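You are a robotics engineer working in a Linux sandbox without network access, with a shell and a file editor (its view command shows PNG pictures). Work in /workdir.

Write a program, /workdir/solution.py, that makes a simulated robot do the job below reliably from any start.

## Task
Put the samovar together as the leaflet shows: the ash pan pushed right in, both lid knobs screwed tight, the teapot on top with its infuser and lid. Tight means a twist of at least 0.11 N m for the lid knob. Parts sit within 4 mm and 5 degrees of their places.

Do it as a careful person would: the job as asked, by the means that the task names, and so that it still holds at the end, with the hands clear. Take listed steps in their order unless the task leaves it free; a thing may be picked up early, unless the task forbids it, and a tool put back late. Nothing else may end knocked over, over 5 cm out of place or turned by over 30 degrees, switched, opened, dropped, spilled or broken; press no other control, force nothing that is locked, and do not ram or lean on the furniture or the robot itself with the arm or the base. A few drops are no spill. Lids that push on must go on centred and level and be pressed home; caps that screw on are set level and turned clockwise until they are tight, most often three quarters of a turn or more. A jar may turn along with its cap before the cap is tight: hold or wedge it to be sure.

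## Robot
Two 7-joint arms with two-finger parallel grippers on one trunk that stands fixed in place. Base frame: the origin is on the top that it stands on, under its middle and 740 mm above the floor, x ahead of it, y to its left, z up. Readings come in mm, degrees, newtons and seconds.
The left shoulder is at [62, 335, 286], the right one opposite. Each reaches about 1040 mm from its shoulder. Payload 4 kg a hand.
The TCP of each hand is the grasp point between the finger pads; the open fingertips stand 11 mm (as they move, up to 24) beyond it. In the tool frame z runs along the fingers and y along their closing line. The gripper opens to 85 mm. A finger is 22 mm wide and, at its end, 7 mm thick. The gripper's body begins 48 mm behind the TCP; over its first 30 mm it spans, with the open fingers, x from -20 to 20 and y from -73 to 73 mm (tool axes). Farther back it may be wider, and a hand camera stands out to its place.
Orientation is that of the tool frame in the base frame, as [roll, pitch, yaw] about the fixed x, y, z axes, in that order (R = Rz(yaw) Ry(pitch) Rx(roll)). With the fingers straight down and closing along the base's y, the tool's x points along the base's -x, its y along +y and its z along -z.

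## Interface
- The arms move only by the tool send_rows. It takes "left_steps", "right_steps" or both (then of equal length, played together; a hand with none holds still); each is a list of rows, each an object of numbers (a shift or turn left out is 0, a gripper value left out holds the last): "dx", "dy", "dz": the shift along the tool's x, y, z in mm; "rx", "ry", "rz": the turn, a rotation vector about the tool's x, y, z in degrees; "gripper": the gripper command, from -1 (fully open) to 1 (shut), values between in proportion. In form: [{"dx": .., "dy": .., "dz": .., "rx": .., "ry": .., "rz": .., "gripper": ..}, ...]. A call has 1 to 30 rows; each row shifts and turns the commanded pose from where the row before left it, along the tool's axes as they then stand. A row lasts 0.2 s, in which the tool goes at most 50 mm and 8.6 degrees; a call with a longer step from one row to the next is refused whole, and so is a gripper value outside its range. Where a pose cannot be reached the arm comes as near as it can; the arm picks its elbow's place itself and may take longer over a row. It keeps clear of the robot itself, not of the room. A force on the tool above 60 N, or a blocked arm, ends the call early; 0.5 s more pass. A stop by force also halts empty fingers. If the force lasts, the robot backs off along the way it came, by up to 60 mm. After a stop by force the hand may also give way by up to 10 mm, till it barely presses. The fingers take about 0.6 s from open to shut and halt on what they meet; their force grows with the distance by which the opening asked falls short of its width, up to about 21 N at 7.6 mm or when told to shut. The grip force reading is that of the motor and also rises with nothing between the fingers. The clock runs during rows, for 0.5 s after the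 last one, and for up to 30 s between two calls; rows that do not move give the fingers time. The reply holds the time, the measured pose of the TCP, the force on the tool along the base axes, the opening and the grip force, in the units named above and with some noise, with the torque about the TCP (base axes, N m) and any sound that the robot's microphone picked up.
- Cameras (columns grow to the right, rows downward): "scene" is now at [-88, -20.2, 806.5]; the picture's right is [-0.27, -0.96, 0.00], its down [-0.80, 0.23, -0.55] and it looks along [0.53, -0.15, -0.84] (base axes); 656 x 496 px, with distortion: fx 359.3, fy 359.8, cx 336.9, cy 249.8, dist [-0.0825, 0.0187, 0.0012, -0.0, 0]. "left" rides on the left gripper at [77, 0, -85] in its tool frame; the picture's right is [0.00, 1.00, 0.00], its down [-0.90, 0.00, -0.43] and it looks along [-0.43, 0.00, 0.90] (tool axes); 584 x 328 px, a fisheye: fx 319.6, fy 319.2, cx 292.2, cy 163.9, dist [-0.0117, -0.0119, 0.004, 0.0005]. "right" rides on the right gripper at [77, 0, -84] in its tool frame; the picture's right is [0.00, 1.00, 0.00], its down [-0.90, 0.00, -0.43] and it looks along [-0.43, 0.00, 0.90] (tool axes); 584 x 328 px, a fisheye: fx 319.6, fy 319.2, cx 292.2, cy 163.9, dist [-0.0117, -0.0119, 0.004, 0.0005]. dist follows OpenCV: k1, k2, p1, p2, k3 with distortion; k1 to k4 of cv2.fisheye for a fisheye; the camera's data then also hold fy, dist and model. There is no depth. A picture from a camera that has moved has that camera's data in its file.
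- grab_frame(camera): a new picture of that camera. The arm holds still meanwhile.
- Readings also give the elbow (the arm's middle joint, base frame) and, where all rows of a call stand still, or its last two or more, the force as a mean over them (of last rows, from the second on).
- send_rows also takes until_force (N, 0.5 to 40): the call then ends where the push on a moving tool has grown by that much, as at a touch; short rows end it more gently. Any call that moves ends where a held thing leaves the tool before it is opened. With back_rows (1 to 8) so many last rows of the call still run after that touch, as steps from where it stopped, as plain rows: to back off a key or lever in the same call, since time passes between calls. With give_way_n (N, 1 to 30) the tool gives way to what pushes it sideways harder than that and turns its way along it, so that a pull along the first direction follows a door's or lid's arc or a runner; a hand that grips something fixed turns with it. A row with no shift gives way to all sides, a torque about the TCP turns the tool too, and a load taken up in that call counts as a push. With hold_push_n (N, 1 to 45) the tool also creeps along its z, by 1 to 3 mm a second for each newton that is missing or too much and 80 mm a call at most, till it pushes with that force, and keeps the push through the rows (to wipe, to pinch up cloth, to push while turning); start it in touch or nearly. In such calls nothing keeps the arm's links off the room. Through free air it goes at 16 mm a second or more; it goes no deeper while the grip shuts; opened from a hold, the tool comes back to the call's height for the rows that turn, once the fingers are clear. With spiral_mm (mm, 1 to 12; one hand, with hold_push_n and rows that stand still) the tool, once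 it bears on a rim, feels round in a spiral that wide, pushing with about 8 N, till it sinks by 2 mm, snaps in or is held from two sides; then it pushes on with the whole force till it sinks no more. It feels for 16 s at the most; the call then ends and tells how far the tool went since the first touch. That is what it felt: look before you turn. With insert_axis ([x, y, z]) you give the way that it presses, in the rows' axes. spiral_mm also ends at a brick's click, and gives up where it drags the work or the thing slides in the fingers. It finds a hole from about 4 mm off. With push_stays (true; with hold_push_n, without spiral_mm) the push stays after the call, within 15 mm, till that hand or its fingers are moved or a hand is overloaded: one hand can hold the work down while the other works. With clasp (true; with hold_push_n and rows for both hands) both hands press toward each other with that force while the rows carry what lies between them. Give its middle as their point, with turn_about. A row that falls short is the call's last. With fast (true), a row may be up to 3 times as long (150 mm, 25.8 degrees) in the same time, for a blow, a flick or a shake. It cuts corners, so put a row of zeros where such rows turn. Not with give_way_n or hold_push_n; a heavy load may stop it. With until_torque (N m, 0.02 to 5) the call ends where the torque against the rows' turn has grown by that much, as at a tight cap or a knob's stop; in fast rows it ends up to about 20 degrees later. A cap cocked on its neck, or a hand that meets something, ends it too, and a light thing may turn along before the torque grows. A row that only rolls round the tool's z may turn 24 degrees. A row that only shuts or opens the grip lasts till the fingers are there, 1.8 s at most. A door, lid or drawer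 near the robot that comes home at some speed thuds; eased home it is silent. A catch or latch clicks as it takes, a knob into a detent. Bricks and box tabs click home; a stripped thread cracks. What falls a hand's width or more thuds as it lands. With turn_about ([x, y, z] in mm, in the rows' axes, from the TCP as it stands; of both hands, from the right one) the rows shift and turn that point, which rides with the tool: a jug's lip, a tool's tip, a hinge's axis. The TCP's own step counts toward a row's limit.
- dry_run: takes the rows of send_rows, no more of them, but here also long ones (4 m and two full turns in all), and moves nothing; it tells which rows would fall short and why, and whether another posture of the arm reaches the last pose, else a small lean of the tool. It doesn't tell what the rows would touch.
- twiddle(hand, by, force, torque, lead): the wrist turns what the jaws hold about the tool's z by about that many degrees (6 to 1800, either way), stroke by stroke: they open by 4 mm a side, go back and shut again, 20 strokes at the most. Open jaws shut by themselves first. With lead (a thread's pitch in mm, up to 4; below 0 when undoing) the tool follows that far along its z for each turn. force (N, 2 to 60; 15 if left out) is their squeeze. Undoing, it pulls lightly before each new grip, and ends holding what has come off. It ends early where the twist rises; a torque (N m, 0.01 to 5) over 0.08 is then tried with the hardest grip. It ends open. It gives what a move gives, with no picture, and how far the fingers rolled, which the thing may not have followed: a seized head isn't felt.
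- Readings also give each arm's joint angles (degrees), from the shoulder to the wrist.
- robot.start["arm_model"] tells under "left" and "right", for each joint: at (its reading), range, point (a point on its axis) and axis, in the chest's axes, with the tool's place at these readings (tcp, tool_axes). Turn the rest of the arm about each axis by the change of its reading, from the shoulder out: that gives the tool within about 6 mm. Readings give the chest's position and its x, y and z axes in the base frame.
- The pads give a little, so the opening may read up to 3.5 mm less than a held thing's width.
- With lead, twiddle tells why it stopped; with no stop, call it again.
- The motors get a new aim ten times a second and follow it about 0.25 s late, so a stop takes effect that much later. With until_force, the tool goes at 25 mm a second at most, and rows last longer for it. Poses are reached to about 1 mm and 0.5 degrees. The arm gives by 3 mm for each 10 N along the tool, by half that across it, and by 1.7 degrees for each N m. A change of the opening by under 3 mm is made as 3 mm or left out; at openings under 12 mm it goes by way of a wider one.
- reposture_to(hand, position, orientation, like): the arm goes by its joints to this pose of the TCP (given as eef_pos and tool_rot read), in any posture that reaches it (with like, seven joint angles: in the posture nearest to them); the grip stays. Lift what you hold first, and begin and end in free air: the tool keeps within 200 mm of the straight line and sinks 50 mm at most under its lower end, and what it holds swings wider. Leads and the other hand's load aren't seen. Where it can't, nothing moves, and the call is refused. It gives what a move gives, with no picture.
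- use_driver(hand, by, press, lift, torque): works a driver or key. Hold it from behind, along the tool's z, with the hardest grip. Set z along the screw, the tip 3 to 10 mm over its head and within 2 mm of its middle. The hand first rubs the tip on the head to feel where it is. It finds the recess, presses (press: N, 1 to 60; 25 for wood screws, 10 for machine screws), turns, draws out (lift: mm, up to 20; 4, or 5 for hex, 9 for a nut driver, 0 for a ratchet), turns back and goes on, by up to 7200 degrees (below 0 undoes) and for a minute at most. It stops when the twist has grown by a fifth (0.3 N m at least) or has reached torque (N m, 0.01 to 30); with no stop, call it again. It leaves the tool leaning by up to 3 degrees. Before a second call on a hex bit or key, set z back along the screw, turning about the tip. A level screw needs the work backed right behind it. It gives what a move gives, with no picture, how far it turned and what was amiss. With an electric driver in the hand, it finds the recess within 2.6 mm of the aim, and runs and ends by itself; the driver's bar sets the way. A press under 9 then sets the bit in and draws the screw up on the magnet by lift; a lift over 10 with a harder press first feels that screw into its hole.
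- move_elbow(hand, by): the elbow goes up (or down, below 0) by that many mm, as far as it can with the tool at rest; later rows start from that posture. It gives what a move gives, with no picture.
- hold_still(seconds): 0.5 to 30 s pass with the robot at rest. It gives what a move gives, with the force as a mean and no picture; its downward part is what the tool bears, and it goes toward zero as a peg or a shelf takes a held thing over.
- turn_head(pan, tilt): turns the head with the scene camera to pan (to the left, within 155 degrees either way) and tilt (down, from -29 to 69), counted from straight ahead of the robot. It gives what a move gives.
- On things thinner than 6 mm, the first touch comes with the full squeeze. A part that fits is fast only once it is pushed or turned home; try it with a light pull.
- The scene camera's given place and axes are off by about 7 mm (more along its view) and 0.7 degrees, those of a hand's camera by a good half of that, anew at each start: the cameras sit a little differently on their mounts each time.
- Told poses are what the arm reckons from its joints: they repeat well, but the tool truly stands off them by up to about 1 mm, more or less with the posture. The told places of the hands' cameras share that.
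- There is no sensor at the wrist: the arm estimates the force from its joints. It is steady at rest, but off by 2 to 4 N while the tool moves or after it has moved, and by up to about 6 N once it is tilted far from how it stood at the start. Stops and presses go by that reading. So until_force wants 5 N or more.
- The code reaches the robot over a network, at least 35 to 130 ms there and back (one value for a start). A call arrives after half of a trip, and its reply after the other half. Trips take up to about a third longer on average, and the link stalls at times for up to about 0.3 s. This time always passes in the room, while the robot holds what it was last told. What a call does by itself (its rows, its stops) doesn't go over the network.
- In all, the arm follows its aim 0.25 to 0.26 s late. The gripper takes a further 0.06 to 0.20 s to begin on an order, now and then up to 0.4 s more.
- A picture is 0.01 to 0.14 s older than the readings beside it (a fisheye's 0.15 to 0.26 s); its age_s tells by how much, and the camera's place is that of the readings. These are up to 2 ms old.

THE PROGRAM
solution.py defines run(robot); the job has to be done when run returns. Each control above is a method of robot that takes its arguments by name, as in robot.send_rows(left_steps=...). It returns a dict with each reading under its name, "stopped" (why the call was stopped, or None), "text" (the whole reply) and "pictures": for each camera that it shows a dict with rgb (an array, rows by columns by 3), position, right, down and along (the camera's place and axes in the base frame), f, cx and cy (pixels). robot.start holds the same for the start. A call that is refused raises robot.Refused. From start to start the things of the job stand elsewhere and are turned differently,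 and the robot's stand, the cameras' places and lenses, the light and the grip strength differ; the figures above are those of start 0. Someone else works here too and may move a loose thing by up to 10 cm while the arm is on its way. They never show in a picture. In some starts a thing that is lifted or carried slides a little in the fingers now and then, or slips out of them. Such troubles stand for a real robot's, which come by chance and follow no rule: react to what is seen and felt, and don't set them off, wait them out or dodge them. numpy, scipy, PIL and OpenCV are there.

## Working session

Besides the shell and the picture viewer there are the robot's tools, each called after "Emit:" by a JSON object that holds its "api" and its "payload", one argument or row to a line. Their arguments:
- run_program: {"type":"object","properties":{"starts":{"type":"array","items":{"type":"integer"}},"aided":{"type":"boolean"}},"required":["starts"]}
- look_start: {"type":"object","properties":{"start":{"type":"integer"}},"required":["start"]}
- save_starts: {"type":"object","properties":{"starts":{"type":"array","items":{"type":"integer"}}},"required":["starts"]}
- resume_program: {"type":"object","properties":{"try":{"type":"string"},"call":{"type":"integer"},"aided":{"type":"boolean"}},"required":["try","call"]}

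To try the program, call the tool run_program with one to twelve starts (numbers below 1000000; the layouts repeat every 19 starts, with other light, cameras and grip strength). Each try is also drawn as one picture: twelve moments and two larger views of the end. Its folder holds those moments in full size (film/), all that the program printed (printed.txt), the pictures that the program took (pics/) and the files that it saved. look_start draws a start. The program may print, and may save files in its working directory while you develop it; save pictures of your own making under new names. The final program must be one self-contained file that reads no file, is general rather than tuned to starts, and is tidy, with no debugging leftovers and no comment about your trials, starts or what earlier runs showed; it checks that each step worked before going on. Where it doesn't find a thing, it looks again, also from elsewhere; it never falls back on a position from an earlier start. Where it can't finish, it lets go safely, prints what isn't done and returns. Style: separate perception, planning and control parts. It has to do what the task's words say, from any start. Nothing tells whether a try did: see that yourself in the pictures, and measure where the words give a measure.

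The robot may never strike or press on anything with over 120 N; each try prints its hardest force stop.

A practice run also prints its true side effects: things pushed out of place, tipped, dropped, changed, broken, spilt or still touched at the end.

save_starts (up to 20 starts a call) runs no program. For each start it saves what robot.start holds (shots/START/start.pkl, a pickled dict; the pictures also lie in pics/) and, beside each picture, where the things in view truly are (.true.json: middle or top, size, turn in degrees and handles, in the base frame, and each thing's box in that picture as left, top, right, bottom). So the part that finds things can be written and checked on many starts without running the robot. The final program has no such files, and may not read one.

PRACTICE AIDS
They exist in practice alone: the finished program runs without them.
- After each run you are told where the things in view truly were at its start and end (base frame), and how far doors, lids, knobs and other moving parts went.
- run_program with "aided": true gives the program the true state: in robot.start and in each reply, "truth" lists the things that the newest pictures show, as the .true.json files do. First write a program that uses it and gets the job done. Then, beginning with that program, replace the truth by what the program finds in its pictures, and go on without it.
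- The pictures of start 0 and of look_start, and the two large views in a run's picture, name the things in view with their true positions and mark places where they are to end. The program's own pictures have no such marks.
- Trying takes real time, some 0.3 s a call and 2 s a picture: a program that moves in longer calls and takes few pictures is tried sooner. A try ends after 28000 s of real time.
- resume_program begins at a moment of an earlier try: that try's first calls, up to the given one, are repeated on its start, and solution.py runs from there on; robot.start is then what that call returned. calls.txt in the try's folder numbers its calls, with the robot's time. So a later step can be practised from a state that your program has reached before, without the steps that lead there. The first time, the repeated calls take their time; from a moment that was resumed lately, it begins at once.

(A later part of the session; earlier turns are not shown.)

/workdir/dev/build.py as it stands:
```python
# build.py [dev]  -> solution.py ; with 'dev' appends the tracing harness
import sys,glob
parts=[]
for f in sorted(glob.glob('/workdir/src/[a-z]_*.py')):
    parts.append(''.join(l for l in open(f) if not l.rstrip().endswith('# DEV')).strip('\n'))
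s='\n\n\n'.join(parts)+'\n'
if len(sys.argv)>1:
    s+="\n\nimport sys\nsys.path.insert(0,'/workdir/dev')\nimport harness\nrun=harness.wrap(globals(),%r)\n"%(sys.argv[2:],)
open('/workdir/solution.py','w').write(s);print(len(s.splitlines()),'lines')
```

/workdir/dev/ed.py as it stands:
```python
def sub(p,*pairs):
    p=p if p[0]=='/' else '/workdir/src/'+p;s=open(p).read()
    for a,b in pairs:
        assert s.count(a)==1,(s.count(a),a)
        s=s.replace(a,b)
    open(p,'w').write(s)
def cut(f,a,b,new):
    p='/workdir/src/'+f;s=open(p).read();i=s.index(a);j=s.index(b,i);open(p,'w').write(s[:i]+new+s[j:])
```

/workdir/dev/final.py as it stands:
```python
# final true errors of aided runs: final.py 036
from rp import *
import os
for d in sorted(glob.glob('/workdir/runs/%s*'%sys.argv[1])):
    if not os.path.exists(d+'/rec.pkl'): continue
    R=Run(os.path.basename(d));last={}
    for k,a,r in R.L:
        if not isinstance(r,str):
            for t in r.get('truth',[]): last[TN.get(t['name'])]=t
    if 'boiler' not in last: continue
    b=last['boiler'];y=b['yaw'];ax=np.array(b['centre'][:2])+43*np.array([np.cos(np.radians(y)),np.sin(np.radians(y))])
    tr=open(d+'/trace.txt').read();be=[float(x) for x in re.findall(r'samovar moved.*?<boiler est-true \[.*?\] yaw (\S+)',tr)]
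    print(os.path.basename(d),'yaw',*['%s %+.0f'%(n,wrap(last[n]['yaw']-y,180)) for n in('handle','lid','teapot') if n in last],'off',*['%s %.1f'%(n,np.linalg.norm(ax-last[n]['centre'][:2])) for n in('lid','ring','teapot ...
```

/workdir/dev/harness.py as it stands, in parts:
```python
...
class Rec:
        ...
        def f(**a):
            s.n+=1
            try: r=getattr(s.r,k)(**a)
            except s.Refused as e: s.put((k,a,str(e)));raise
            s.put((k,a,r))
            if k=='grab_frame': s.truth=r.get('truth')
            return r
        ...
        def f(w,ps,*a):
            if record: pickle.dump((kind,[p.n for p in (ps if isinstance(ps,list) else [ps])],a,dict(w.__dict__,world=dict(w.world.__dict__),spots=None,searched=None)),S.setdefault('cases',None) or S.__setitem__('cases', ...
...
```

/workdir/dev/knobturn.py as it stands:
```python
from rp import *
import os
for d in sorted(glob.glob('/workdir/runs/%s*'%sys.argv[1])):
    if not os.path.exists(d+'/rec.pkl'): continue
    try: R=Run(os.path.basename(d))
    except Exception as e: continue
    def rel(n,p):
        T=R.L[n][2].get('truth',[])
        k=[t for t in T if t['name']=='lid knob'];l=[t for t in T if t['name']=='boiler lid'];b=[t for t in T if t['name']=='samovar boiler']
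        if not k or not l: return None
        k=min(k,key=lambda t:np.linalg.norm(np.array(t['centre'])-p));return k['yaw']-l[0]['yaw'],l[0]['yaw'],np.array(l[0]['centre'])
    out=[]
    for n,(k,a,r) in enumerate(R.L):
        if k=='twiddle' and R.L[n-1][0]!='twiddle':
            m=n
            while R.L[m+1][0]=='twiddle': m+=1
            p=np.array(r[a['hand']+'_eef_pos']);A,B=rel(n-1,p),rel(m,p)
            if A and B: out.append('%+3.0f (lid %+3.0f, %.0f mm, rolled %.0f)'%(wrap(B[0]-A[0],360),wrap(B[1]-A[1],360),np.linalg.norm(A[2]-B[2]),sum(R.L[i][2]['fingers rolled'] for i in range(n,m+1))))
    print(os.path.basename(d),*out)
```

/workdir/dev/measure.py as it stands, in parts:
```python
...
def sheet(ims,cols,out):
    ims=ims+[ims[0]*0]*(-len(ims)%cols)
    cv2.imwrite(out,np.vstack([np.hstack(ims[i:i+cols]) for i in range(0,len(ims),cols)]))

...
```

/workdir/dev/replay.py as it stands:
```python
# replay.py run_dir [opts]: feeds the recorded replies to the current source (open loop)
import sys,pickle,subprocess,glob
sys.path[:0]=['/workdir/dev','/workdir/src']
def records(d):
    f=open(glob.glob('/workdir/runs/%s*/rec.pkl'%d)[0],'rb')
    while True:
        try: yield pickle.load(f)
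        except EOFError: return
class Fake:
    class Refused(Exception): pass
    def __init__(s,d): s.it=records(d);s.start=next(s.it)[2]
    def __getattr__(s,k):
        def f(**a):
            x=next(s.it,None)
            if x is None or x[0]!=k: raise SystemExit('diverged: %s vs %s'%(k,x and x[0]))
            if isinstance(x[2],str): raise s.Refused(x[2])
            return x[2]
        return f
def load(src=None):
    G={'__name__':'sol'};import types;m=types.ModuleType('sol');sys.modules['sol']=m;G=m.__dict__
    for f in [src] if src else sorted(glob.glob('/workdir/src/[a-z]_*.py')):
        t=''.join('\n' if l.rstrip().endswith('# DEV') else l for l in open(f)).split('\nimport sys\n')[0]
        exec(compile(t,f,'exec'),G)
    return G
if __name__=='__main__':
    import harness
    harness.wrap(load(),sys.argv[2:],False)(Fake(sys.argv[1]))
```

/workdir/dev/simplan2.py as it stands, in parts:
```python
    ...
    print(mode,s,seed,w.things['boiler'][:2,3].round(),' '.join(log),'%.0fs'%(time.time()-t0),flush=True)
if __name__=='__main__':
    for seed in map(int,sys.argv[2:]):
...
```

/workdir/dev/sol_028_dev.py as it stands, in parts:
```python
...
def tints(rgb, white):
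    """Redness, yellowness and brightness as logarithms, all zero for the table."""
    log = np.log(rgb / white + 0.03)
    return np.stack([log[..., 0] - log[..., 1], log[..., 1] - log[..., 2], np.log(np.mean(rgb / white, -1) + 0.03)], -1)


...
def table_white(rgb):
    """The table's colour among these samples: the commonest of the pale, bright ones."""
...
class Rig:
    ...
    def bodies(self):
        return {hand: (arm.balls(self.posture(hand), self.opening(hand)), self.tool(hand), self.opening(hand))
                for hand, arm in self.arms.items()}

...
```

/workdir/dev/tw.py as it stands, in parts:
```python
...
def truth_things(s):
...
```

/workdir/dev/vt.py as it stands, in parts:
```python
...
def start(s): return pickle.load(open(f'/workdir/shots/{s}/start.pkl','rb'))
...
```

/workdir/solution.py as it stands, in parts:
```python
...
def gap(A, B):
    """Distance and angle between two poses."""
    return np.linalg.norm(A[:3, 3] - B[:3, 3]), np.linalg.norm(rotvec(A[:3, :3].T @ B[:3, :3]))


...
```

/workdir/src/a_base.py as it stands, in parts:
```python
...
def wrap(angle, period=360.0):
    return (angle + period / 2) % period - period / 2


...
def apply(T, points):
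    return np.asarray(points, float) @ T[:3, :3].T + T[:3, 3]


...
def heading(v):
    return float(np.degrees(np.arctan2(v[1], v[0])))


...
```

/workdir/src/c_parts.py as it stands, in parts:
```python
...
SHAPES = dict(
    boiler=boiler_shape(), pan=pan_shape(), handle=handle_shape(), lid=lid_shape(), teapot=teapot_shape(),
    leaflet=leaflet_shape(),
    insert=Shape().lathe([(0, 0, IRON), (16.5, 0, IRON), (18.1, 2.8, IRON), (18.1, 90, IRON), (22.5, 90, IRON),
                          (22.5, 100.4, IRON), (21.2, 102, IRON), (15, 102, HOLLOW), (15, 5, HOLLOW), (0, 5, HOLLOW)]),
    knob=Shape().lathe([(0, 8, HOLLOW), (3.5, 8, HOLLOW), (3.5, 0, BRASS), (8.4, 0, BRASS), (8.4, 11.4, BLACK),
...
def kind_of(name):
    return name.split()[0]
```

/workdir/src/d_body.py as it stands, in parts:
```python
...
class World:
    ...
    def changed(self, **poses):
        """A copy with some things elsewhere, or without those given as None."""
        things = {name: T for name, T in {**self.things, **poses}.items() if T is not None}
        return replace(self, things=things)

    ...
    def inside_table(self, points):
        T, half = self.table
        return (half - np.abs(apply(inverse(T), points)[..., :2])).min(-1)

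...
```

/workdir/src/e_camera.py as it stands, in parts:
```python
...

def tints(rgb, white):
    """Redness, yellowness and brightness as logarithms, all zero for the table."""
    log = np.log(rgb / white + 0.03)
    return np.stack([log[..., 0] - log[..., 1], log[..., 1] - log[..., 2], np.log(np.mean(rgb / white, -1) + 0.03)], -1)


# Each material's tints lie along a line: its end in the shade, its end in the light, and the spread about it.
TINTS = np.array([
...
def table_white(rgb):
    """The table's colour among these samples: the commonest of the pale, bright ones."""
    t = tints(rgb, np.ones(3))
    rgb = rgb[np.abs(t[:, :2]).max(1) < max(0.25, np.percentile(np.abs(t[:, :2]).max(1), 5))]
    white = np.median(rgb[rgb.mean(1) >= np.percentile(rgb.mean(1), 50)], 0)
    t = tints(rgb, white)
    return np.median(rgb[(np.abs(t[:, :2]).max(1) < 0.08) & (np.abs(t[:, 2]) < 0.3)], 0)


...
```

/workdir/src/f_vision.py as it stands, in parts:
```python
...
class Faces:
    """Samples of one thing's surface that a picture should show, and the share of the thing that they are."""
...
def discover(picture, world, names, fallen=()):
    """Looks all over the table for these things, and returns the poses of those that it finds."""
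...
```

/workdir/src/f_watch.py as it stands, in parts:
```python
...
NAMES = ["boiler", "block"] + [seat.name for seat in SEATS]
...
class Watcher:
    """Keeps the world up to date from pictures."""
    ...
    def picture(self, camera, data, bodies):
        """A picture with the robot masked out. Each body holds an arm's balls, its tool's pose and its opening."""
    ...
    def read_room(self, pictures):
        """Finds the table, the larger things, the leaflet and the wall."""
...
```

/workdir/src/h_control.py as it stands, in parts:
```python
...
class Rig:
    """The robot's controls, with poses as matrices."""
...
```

```bash
cd /workdir; cat dev/tw.py; cat > /tmp/a.py <<'E'
from rp import *
import os
rows=[]
for s in sorted(map(int,os.listdir('/workdir/shots'))):
    st=start(s)
    for cam in('scene','left','right'):
        rgb=st['pictures'][cam]['rgb'].astype(np.float32)/255
        P=cv2.blur(rgb,(3,3)).reshape(-1,3)[::7]
        w=table_white(P[P.max(1)<.97])
        rows.append(((rgb.max(2)>.98).mean(),s,cam,w,tints(w,np.ones(3))))
rows.sort(key=first)
for r in rows[::-1][:30]: print('%.2f'%r[0],*r[1:])
print('darkest')
for r in sorted(rows,key=lambda r:r[3].mean())[:8]: print('%.2f'%r[0],*r[1:])
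print('cast')
for r in sorted(rows,key=lambda r:-np.abs(r[4][:2]).sum())[:8]: print('%.2f'%r[0],*r[1:])
E
dev/py /tmp/a.py
```

```text
# truth world for planner tests
import sys,json,pickle,time
sys.path[:0]=['/workdir/src','/workdir/dev']
from g_plan import *
NAMES={'samovar boiler':'boiler','ash pan':'pan','tap handle':'handle','charcoal insert':'insert','boiler lid':'lid','teapot ring':'ring','enamel teapot':'teapot','tea infuser':'infuser','teapot lid':'potlid','lid knob':'knob','small parts block':'block','samovar leaflet':'leaflet'}
def truth_pose(t):
    k=NAMES[t['name']]
    R=rotation(Z,t['yaw'])@rotation(X,t['tilt'])
    return pose(np.array(t['centre'])-R@SHAPES[k].centre,R)
def truth_things(s):
    th={}
    for c in ('scene','left','right'):
        for t in json.load(open(f'/workdir/shots/{s}/pics/000_{c}.true.json'))['things']:
            th[t['name'],tuple(t['centre'])]=t
    out={};n=0
    for t in th.values():
        k=NAMES[t['name']]
        if k=='knob': n+=1;k+=' %d'%n
        out[k]=truth_pose(t)
    return out
def arms_of(st):
    ch=pose(st['chest position'],np.array(st['chest axes']).T)
    return {h:Arm(st['arm_model'][h],ch) for h in HANDS}
0.54 1030 left [0.75 0.74 0.68] [ 0.02  0.08 -0.29]
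0.52 1013 left [0.89 0.82 0.73] [ 0.08  0.11 -0.17]
0.50 1050 left [0.91 0.9  0.87] [ 0.    0.03 -0.08]
0.50 1036 left [0.8  0.74 0.67] [ 0.07  0.1  -0.27]
0.50 8 left [0.79 0.74 0.65] [ 0.07  0.12 -0.28]
0.44 1029 left [0.91 0.87 0.83] [ 0.04  0.05 -0.11]
0.41 1068 left [0.92 0.88 0.81] [ 0.04  0.08 -0.11]
0.40 1067 left [0.91 0.86 0.79] [ 0.05  0.09 -0.13]
0.37 1044 right [0.55 0.48 0.43] [ 0.12  0.11 -0.66]
0.35 242 scene [0.67 0.57 0.47] [ 0.16  0.17 -0.51]
0.32 1079 left [0.89 0.91 0.86] [-0.02  0.05 -0.08]
0.32 1057 left [0.89 0.75 0.64] [ 0.17  0.15 -0.24]
0.31 1074 right [0.57 0.49 0.44] [ 0.14  0.11 -0.63]
0.27 1066 left [0.91 0.87 0.81] [ 0.04  0.07 -0.12]
0.27 1055 left [0.92 0.84 0.73] [ 0.09  0.14 -0.15]
0.27 1019 left [0.91 0.81 0.72] [ 0.1   0.11 -0.17]
0.26 13 right [0.92 0.79 0.69] [ 0.15  0.13 -0.19]
0.25 1004 left [0.92 0.9  0.81] [ 0.02  0.1  -0.1 ]
0.25 1009 left [0.92 0.87 0.78] [ 0.06  0.11 -0.12]
0.25 1045 left [0.88 0.76 0.66] [ 0.14  0.14 -0.22]
0.25 1033 left [0.91 0.88 0.83] [ 0.03  0.05 -0.1 ]
0.24 1099 left [0.93 0.87 0.76] [ 0.06  0.14 -0.12]
0.23 1042 right [0.56 0.47 0.39] [ 0.15  0.18 -0.69]
0.23 1074 scene [0.8  0.77 0.74] [ 0.03  0.04 -0.22]
0.22 1044 scene [0.65 0.61 0.57] [ 0.06  0.07 -0.45]
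0.22 1066 right [0.57 0.53 0.49] [ 0.08  0.07 -0.58]
0.22 1075 left [0.92 0.88 0.79] [ 0.04  0.11 -0.11]
0.22 1075 right [0.58 0.52 0.44] [ 0.1   0.15 -0.61]
0.19 9 right [0.52 0.46 0.4 ] [ 0.12  0.12 -0.71]
0.18 1082 left [0.9  0.87 0.81] [ 0.03  0.07 -0.12]
darkest
0.00 1019 right [0.38 0.33 0.28] [ 0.14  0.15 -1.03]
0.00 1 right [0.38 0.34 0.3 ] [ 0.11  0.09 -0.99]
0.00 1046 right [0.4  0.37 0.34] [ 0.09  0.06 -0.92]
0.00 1057 right [0.42 0.37 0.32] [ 0.12  0.13 -0.92]
0.00 1034 right [0.41 0.37 0.33] [ 0.11  0.09 -0.91]
0.00 1076 right [0.43 0.38 0.32] [ 0.12  0.14 -0.9 ]
0.00 1072 right [0.44 0.39 0.33] [ 0.12  0.14 -0.87]
0.00 1038 right [0.44 0.4  0.36] [ 0.1   0.08 -0.84]
cast
0.00 1095 right [0.49 0.41 0.34] [ 0.17  0.17 -0.82]
0.23 1042 right [0.56 0.47 0.39] [ 0.15  0.18 -0.69]
0.35 242 scene [0.67 0.57 0.47] [ 0.16  0.17 -0.51]
0.32 1057 left [0.89 0.75 0.64] [ 0.17  0.15 -0.24]
0.00 1091 right [0.47 0.4  0.34] [ 0.17  0.15 -0.84]
0.03 1042 left [0.91 0.78 0.66] [ 0.15  0.16 -0.21]
0.00 1019 right [0.38 0.33 0.28] [ 0.14  0.15 -1.03]
0.26 13 right [0.92 0.79 0.69] [ 0.15  0.13 -0.19]
```

```bash
cd /workdir; cp -r src /tmp/src_old; cat > /tmp/e.py <<'E'
from ed import *
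sub('e_camera.py',
('''def tints(rgb, white):
    """Redness, yellowness and brightness as logarithms, all zero for the table."""
    log = np.log(rgb / white + 0.03)
    return np.stack([log[..., 0] - log[..., 1], log[..., 1] - log[..., 2], np.log(np.mean(rgb / white, -1) + 0.03)], -1)
''','''def shares_of(white, rgb):
    """Colours as multiples of white. A channel that is burnt out counts as no lower than the others."""
    shares = rgb / white
    return shares + np.clip((rgb - 0.93) / 0.06, 0, 1) * (shares.max(-1, keepdims=True) - shares)


def tints(rgb, white):
    """Redness, yellowness and brightness as logarithms, all zero for the table."""
    shares = shares_of(white, rgb) + 0.03
    return np.log(np.concatenate([shares[..., :2] / shares[..., 1:], shares.mean(-1, keepdims=True)], -1))
'''),
('''    return np.median(rgb[(np.abs(t[:, :2]).max(1) < 0.08) & (np.abs(t[:, 2]) < 0.3)], 0)
''','''    white = np.median(rgb[(np.abs(t[:, :2]).max(1) < 0.08) & (np.abs(t[:, 2]) < 0.3)], 0)
    unburnt = rgb[np.abs(rgb.max(1) - 0.88) < 0.07]
    hue = np.median(unburnt, 0) if len(unburnt) > 20 else white
    return hue * shares_of(hue, white)
'''))
E
dev/py /tmp/e.py; cat > dev/roomtest.py <<'E'
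# roomtest.py starts... : first bearings + what each start picture finds
import sys,os
from rp import *
from multiprocessing import Pool
def one(s):
    st=start(s);rig=Rig(type('R',(),{'start':st}));w=Watcher();th=truth_things(s)
    ps=[w.picture(c,st['pictures'][c],rig.bodies()) for c in('scene','left','right')]
    try: w.read_room(ps)
    except Exception as e: return '%d EXC %r'%(s,e)
    W=w.world;T,half=W.table
    mid=lambda n,T:apply(T,SHAPES[kind_of(n)].centre)
    ins=min(W.inside_table(mid(n,T)) for n,T in th.items())
    o='%4d L%2d table %4.0f x %3.0f yaw %4.0f in %4.0f'%(s,s%19,*2*half,wrap(heading(T[:3,0]),180),ins)
    for n in('boiler','leaflet'):
        o+=' %s %s'%(n[0],'%3.0f/%3.0f'%gap(W.things[n],th[n]) if n in W.things and n in th else '   -   ')
    o+=' dr %4.1f'%w.drawings
    if os.environ.get('FULL') and 'boiler' in W.things:
      for p in ps:
        base=W.changed(lid=None);f=discover(p,base,NAMES[1:])
        ok={n for n,T in th.items() if any(kind_of(m)==kind_of(n) and np.linalg.norm(mid(m,F)-mid(n,T))<30 for m,F in f.items())}
        false=[m for m,F in f.items() if not any(kind_of(m)==kind_of(n) and np.linalg.norm(mid(m,F)-mid(n,T))<30 for n,T in th.items())]
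        miss=[n for n in th if n in NAMES[1:] and n not in ok and Faces(p,th,n).share>.8]
        o+=' | %s %d %s %s'%(p.camera[0],len(ok),'-'+','.join(miss) if miss else '','+'+','.join(false) if false else '')
    return o
if __name__=='__main__':
    S=list(map(int,sys.argv[1:])) or sorted(map(int,os.listdir('/workdir/shots')),key=lambda s:(s%19,s))
    with Pool(2) as P:
        for o in P.imap(one,S): print(o,flush=True)
E
time dev/py dev/roomtest.py > /tmp/room.txt; cat /tmp/room.txt
```

```text
   0 L 0 table 1296 x 856 yaw   -4 in   14 b   5/  1 l  12/  0 dr  7.3
1007 L 0 table 1280 x 856 yaw   -3 in    6 b  18/  0 l  59/ 37 dr  2.1
1026 L 0 table 1296 x 856 yaw   -3 in    6 b  11/  0 l   9/  1 dr  8.2
1045 L 0 table 1304 x 856 yaw   -4 in   -2 b  14/  0 l  20/  1 dr  5.3
1064 L 0 table 1448 x 856 yaw   -4 in   14 b   9/  0 l    -    dr  7.3
1083 L 0 table 1304 x 864 yaw   -4 in   -2 b  20/  0 l 197/  3 dr  1.6
   1 L 1 table 1288 x 816 yaw    2 in   19 b   3/  1 l  12/  0 dr  8.2
1008 L 1 table 1280 x 832 yaw    2 in   19 b   5/  1 l  20/  0 dr  8.8
1027 L 1 table 1328 x 880 yaw    2 in   35 b  13/  1 l    -    dr  7.6
1046 L 1 table 1304 x 864 yaw    2 in   19 b   3/  1 l   6/  0 dr  9.1
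1065 L 1 table 1328 x 848 yaw    3 in   29 b  12/  0 l  13/  0 dr  7.0
1084 L 1 table 1320 x 872 yaw    3 in   29 b  11/  0 l   4/  0 dr  6.9
   2 L 2 table 1312 x 880 yaw   39 in   63 b  12/  1 l  12/  1 dr  9.2
1009 L 2 table 1304 x 872 yaw   39 in   39 b  10/  0 l  12/  2 dr  8.3
1028 L 2 table 1312 x 864 yaw   38 in   33 b   4/  1 l  11/  2 dr  9.9
1047 L 2 table 1304 x 864 yaw   39 in   55 b  17/  0 l  13/  1 dr  9.5
1066 L 2 table 1280 x 848 yaw   39 in   31 b   6/  0 l 110/  0 dr  7.3
1085 L 2 table 1296 x 856 yaw   38 in   41 b  13/  1 l  12/  1 dr  9.5
   3 L 3 table 1312 x 872 yaw   49 in   71 b  21/  1 l  21/  3 dr  9.3
1010 L 3 table 1328 x 872 yaw   49 in   47 b  14/  1 l  15/  1 dr  4.9
1029 L 3 table 1288 x 856 yaw   50 in   20 b  17/  1 l  15/  1 dr  5.8
1048 L 3 table 1312 x 864 yaw   50 in   36 b   7/  1 l  31/  7 dr  3.8
1067 L 3 table 1296 x 864 yaw   50 in   52 b  13/  1 l  10/  0 dr  9.5
1086 L 3 table 1320 x 880 yaw   50 in   60 b  17/  0 l  18/  0 dr  5.4
   4 L 4 table 1304 x 864 yaw   41 in   38 b  11/  0 l  12/  1 dr  8.3
1011 L 4 table 1320 x 864 yaw   42 in   24 b  31/  1 l  16/  1 dr  7.5
1030 L 4 table 1288 x 864 yaw   41 in   30 b  11/  0 l  11/  4 dr  5.0
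1049 L 4 table 1288 x 848 yaw   42 in   32 b   7/  1 l  15/  2 dr  8.4
1068 L 4 table 1272 x 840 yaw   40 in   44 b  16/  1 l   9/  2 dr  7.9
1087 L 4 table 1304 x 864 yaw   41 in   46 b   8/  1 l   9/  1 dr  7.2
   5 L 5 table 1304 x 848 yaw    5 in   39 b   4/  1 l   6/  1 dr 10.9
1012 L 5 table 1304 x 856 yaw    4 in   27 b  16/  1 l  11/  0 dr  8.5
1031 L 5 table 1312 x 904 yaw    4 in   19 b  20/  0 l  24/  0 dr  9.3
1050 L 5 table 1296 x 864 yaw    4 in   19 b   8/  1 l   6/  0 dr  7.4
1069 L 5 table 1312 x 896 yaw    4 in   35 b  10/  0 l  13/  8 dr  9.0
1088 L 5 table 1320 x 912 yaw    4 in   19 b  22/ 90 l  18/  2 dr  8.2
   6 L 6 table 1296 x 864 yaw   44 in   36 b   6/  0 l   9/  0 dr  9.8
1013 L 6 table 1256 x 840 yaw   44 in   20 b  11/  0 l   4/  3 dr 10.5
1032 L 6 table 1288 x 856 yaw   45 in   26 b   5/  1 l  10/  1 dr 10.0
1051 L 6 table 1280 x 848 yaw   45 in   34 b   3/  0 l   5/  1 dr 10.4
1070 L 6 table 1312 x 864 yaw   45 in   34 b   3/  1 l   8/  2 dr  9.2
1089 L 6 table 1336 x 880 yaw   44 in   36 b  17/  0 l  18/  0 dr  7.7
   7 L 7 table 1288 x 856 yaw   48 in   52 b   1/  0 l   8/  0 dr  7.7
1014 L 7 table 1312 x 872 yaw   48 in   52 b  10/  0 l    -    dr  8.7
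1033 L 7 table 1296 x 848 yaw   48 in   36 b  11/  1 l  19/  1 dr  9.3
1052 L 7 table 1304 x 864 yaw   48 in   68 b  13/  0 l   8/  0 dr  9.5
1071 L 7 table 1304 x 872 yaw   47 in   48 b   8/  1 l  12/  1 dr  7.7
1090 L 7 table 1288 x 856 yaw   48 in   52 b  10/  0 l  98/  1 dr  6.5
   8 L 8 table 1280 x 856 yaw   44 in   11 b   9/  1 l  17/  3 dr  9.7
1015 L 8 table 1304 x 864 yaw   44 in   35 b  11/  0 l    -    dr 10.0
1034 L 8 table 1296 x 864 yaw   43 in   31 b  10/  0 l  10/  0 dr 10.6
1053 L 8 table 1304 x 864 yaw   43 in   15 b  10/  1 l  18/  1 dr  8.6
1072 L 8 table 1288 x 856 yaw   44 in   27 b   6/  0 l  11/  0 dr  9.5
1091 L 8 table 1328 x 880 yaw   43 in   31 b  18/  1 l  11/  1 dr  6.7
   9 L 9 table 1304 x 856 yaw   38 in   38 b   2/  1 l  13/  0 dr 10.9
1016 L 9 table 1296 x 856 yaw   39 in   35 b   2/  0 l   5/  0 dr 10.1
1035 L 9 table 1304 x 856 yaw   39 in   43 b   3/  0 l   9/  0 dr 10.9
1054 L 9 table 1288 x 856 yaw   39 in   43 b   8/  0 l   7/  0 dr 10.4
1073 L 9 table 1304 x 872 yaw   39 in   43 b   7/  0 l   6/  2 dr  9.8
1092 L 9 table 1320 x 872 yaw   39 in   51 b   3/  0 l  10/  1 dr  9.7
  10 L10 table 1296 x 856 yaw   48 in   59 b  15/  0 l   6/  0 dr  5.9
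1017 L10 table 1312 x 872 yaw   48 in   51 b   6/  0 l   6/  0 dr  7.1
1036 L10 table 1288 x 848 yaw   48 in   51 b  10/  0 l 100/  3 dr  6.3
1055 L10 table 1320 x 872 yaw   49 in   56 b  10/  1 l   9/  0 dr  9.6
1074 L10 table 1288 x 864 yaw   49 in   40 b  16/  0 l  16/  6 dr  7.3
1093 L10 table 1336 x 888 yaw   48 in   59 b  20/  1 l  10/  0 dr  6.9
  11 L11 table 1320 x 864 yaw   41 in   55 b  21/  0 l  16/  0 dr  5.0
1018 L11 table 1304 x 864 yaw   41 in   55 b   8/  0 l  19/  2 dr  6.6
1037 L11 table 1312 x 856 yaw   41 in   47 b   5/  0 l  12/  2 dr  7.0
1056 L11 table 1288 x 840 yaw   40 in   26 b   7/  1 l  14/  1 dr  5.8
1075 L11 table 1296 x 864 yaw   41 in   63 b  14/  0 l  24/  2 dr  6.4
1094 L11 table 1304 x 864 yaw   41 in   39 b   6/  0 l  20/  2 dr  5.9
  12 L12 table 1304 x 856 yaw   43 in   30 b  11/  1 l   6/  1 dr 10.8
1019 L12 table 1320 x 872 yaw   43 in   46 b  22/  0 l  15/  2 dr  8.3
1038 L12 table 1304 x 864 yaw   43 in   30 b  12/  0 l   6/  3 dr  9.6
1057 L12 table 1256 x 832 yaw   43 in   -2 b   2/  0 l  87/ 35 dr  2.9
1076 L12 table 1328 x 864 yaw   42 in   32 b  16/  1 l   9/  3 dr 10.6
1095 L12 table 1320 x 864 yaw   42 in   16 b   2/  1 l  10/  2 dr  9.3
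  13 L13 table 1504 x 896 yaw    5 in    6 b  13/  0 l  14/  1 dr 10.5
1001 L13 table 1288 x 880 yaw    5 in   22 b  14/  0 l  11/  2 dr 10.6
1020 L13 table 1512 x 896 yaw    5 in   22 b  16/  0 l  10/  6 dr  8.4
1039 L13 table 1304 x 904 yaw    6 in   11 b   7/  1 l  10/  1 dr 10.0
1058 L13 table 1464 x 896 yaw    5 in   22 b  13/  0 l  13/  0 dr 10.4
1077 L13 table 1296 x 896 yaw    5 in   22 b   7/  0 l  12/  1 dr 10.7
1096 L13 table 1312 x 904 yaw    6 in    3 b  12/  0 l  12/  0 dr 10.7
  14 L14 table 1288 x 856 yaw   48 in   43 b   1/  0 l 366/163 dr  2.0
 242 L14 table 1304 x 864 yaw   49 in   49 b   1/  1 l  24/  8 dr  2.0
1002 L14 table 1320 x 872 yaw   49 in   41 b  16/  1 l 143/ 36 dr  4.0
1021 L14 table 1280 x 848 yaw   48 in   43 b   6/  0 l   9/  0 dr  3.0
1040 L14 table 1304 x 864 yaw   48 in   59 b  10/  0 l  11/  1 dr  2.0
1059 L14 table 1288 x 864 yaw   48 in   43 b   8/  0 l   7/  5 dr  4.0
1078 L14 table 1296 x 888 yaw   48 in   43 b   4/  0 l  36/ 11 dr  1.9
1097 L14 table 1304 x 872 yaw   47 in   51 b  10/  1 l 254/ 47 dr  2.0
  15 L15 table 1200 x 856 yaw   42 in   12 b   2/  0 l   8/  2 dr  6.7
1003 L15 table 1184 x 864 yaw   42 in   12 b   8/  0 l  13/  1 dr  8.7
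1022 L15 table 1200 x 912 yaw   42 in   28 b   3/  0 l   6/  1 dr  9.8
1041 L15 table 1320 x 872 yaw   42 in   28 b   6/  0 l   9/  1 dr  5.6
1060 L15 table 1296 x 888 yaw   42 in   20 b   5/  0 l   6/  0 dr 10.6
1079 L15 table 1152 x 856 yaw   42 in   28 b  13/  0 l   9/  1 dr  6.1
1098 L15 table 1352 x 880 yaw   42 in   44 b  17/  0 l  25/  9 dr  4.9
  16 L16 table 1352 x 888 yaw   41 in   68 b  20/  2 l  19/  7 dr  2.9
1004 L16 table 1280 x 848 yaw   40 in   41 b   3/  1 l  13/  1 dr  3.0
1023 L16 table 1344 x 880 yaw   41 in   36 b  17/  0 l 262/  7 dr  2.0
1042 L16 table 1336 x 872 yaw   41 in   68 b  13/  0 l   9/  1 dr  5.0
1061 L16 table 1280 x 880 yaw   41 in   44 b   4/  1 l   6/  2 dr  5.7
1080 L16 table 1296 x 864 yaw   42 in   38 b  15/  0 l  21/  7 dr  3.0
1099 L16 table 1312 x 856 yaw   41 in   44 b  11/  1 l  21/  8 dr  2.0
  17 L17 table 1312 x 864 yaw   44 in  108 b   3/  1 l  10/  0 dr  6.2
1005 L17 table 1304 x 864 yaw   44 in  108 b   6/  1 l   7/  0 dr  8.3
1024 L17 table 1304 x 864 yaw   44 in  124 b  19/  0 l  10/  2 dr  6.3
1043 L17 table 1288 x 856 yaw   45 in  101 b  14/  0 l  23/  6 dr  5.1
1062 L17 table 1312 x 872 yaw   45 in  113 b   1/  1 l  12/  2 dr  7.1
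1081 L17 table 1280 x 848 yaw   45 in  105 b  10/  1 l  12/  0 dr  7.0
  18 L18 table 1312 x 864 yaw   44 in   40 b  11/  0 l   8/  0 dr  6.8
1006 L18 table 1312 x 856 yaw   43 in   34 b   5/  1 l   6/  0 dr  5.5
1025 L18 table 1328 x 880 yaw   44 in   56 b  17/  0 l  43/  1 dr  7.5
1044 L18 table 1312 x 856 yaw   43 in   42 b   2/  1 l   6/  1 dr  4.0
1063 L18 table 1288 x 856 yaw   44 in   40 b  11/  0 l  15/  1 dr  4.5
1082 L18 table 1320 x 880 yaw   44 in   40 b  11/  0 l  16/  1 dr  6.7
real	3m35.180s
user	6m34.119s
sys	0m24.795s
```

```bash
cd /workdir; S="1030 1013 1050 1036 1029 1068 1067 1044 242 1079 1057 1074 1055 1019 1045 1099 1042 1075"; FULL=1 dev/py dev/roomtest.py $S | sed 's/table.*dr//'; cat dev/py
```

```text
1030 L 4   5.0 | s 10   | l 6   | r 7  
1013 L 6  10.5 | s 10 -potlid +potlid | l 9   | r 8  
1050 L 5   7.4 | s 11   | l 6   | r 3  +knob 1
1036 L10   6.3 | s 10   | l 5 -ring,knob 1,knob 2,block  | r 4 -knob 1,block +knob 1
1029 L 3   5.8 | s 11   | l 6   | r 8 -handle 
1068 L 4   7.9 | s 10   | l 7  +block | r 8  +handle
1067 L 3   9.5 | s 10   | l 7 -ring,block  | r 7 -handle 
1044 L18   4.0 | s 8 -knob 1,knob 2,block +knob 1 | l 6   | r 4 -handle,knob 1,knob 2,block 
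 242 L14   2.0 | s 8 -knob 1,knob 2,block  | l 7   | r 9  
1079 L15   6.1 | s 11   | l 7 -knob 2  | r 9  
1057 L12   2.9 | s 8 -potlid,knob 1 +potlid | l 7 -knob 1  | r 2  +knob 2
1074 L10   7.3 | s 7 -knob 1,knob 2,block  | l 7   | r 3 -knob 1,knob 2,block +knob 1
1055 L10   9.6 | s 11   | l 9   | r 5  
1019 L12   8.3 | s 10 -potlid +potlid | l 4   | r 1 -knob 2 
1045 L 0   5.3 | s 10   | l 4 -knob 2  | r 4  +potlid
1099 L16   2.0 | s 11   | l 7   | r 8  
1042 L16   5.0 | s 10 -potlid +potlid | l 7 -knob 2  | r 8  
1075 L11   6.4 | s 11   | l 5 -infuser  | r 4  
#!/bin/bash
PYTHONPATH=/workdir/dev:/workdir/src:$PYTHONPATH exec python3 "$@"
```

```bash
cd /workdir; cat > /tmp/a.py <<'E'
from rp import *
ims=[]
for s,c in((1036,'left'),(1036,'right'),(1044,'right'),(1074,'right'),(1067,'left'),(1030,'left')):
    ims.append(start(s)['pictures'][c]['rgb'][...,::-1].copy())
sheet(ims,2)
E
dev/py /tmp/a.py
```

```text
(no output)
```

View /tmp/m.png

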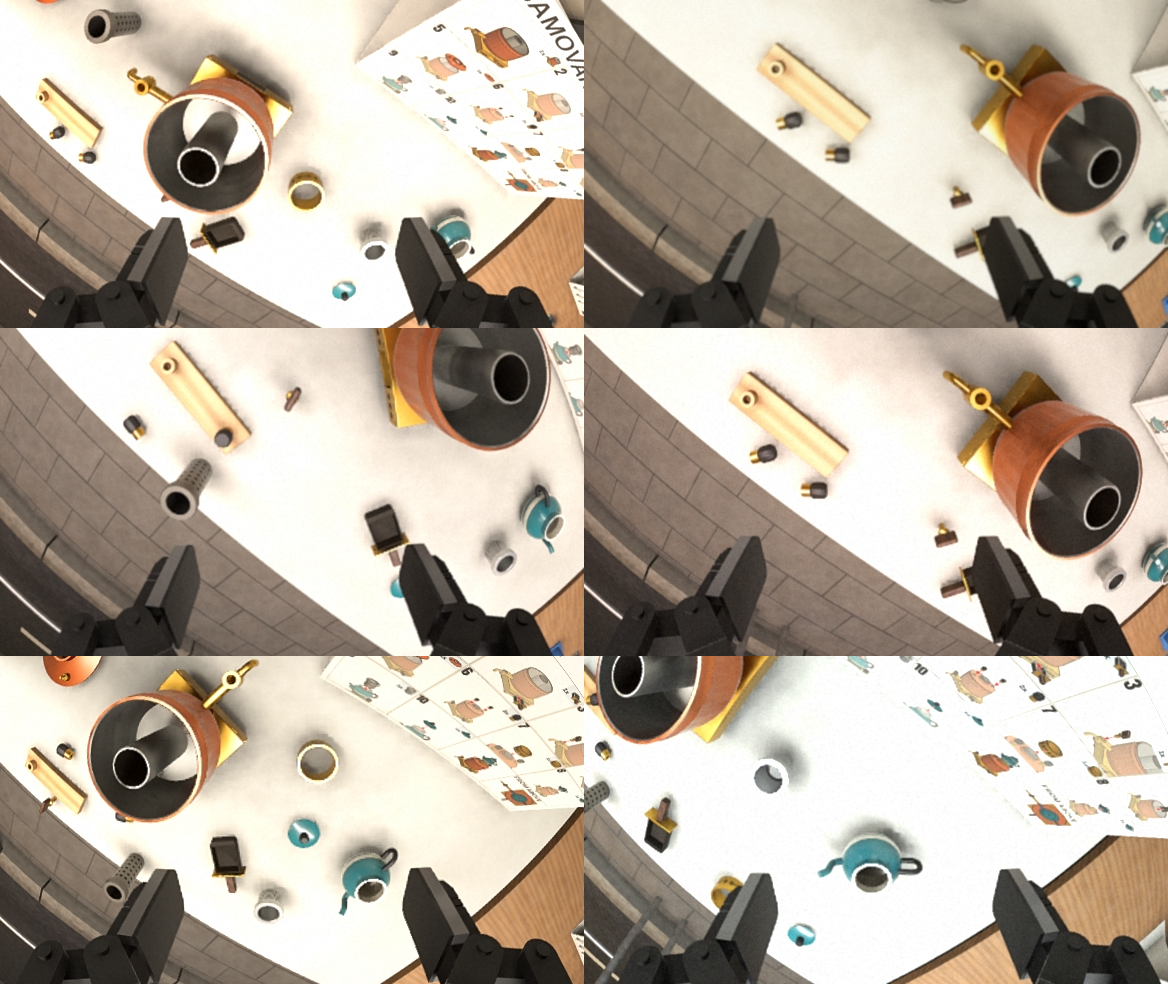

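```bash
cd /workdir; cat > /tmp/e.py <<'E'
from ed import *
cut('e_camera.py','def shares_of','# Each material','''def burnt(values):
    return np.clip((values - 0.93) / 0.06, 0, 1)


def shares_of(white, rgb):
    """Colours as multiples of white. A channel that is burnt out counts as no lower than the others."""
    shares = rgb / white
    return shares + burnt(rgb) * (shares.max(-1, keepdims=True) - shares)


def tints(rgb, white):
    """Redness, yellowness and brightness as logarithms, all zero for the table.

    Where the red is burnt out, yellow things get back the least redness that they have.
    """
    shares = shares_of(white, rgb) + 0.03
    t = np.log(np.concatenate([shares[..., :2] / shares[..., 1:], shares.mean(-1, keepdims=True)], -1))
    t[..., 0] += burnt(rgb[..., 0]) * np.maximum(np.minimum(t[..., 1] - 0.06, 0.16) - t[..., 0], 0)
    return t


''')
E
dev/py /tmp/e.py; S="1030 1013 1050 1036 1029 1068 1067 1044 242 1079 1057 1074 1055 1019 1045 1099 1042 1075"; FULL=1 dev/py dev/roomtest.py $S | sed 's/table.*dr//'
```

```text
1030 L 4   5.0 | s 10   | l 6   | r 7  
1013 L 6  10.5 | s 10 -potlid +potlid | l 9   | r 8  
1050 L 5   7.4 | s 11   | l 6   | r 3  +knob 1
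1036 L10   6.8 | s 10   | l 9   | r 6  
1029 L 3   5.8 | s 11   | l 6   | r 8 -handle 
1068 L 4   7.9 | s 10   | l 7  +block | r 8  +handle
1067 L 3   9.5 | s 10   | l 8 -ring  | r 7 -handle 
1044 L18   4.0 | s 11   | l 6   | r 8  
 242 L14   2.0 | s 11   | l 7   | r 9  
1079 L15   6.1 | s 11   | l 7 -knob 2  | r 9  
1057 L12   2.9 | s 8 -potlid,knob 1 +potlid | l 7 -knob 1  | r 2  +knob 2
1074 L10   7.3 | s 10   | l 7   | r 6  
1055 L10   9.6 | s 11   | l 9   | r 5  
1019 L12   8.3 | s 10 -potlid +potlid | l 4   | r 1 -knob 2 
1045 L 0   5.3 | s 10   | l 4 -knob 2  | r 4  +potlid
1099 L16   2.0 | s 11   | l 7   | r 8  
1042 L16   5.0 | s 10 -potlid +potlid | l 8   | r 8  
1075 L11   6.4 | s 11   | l 5 -infuser  | r 5  
```

```bash
cd /workdir; python3 dev/build.py dev; rm -rf runs/02[0-9]*/pics runs/03[0-5]*/pics
```

```text
2918 lines
```

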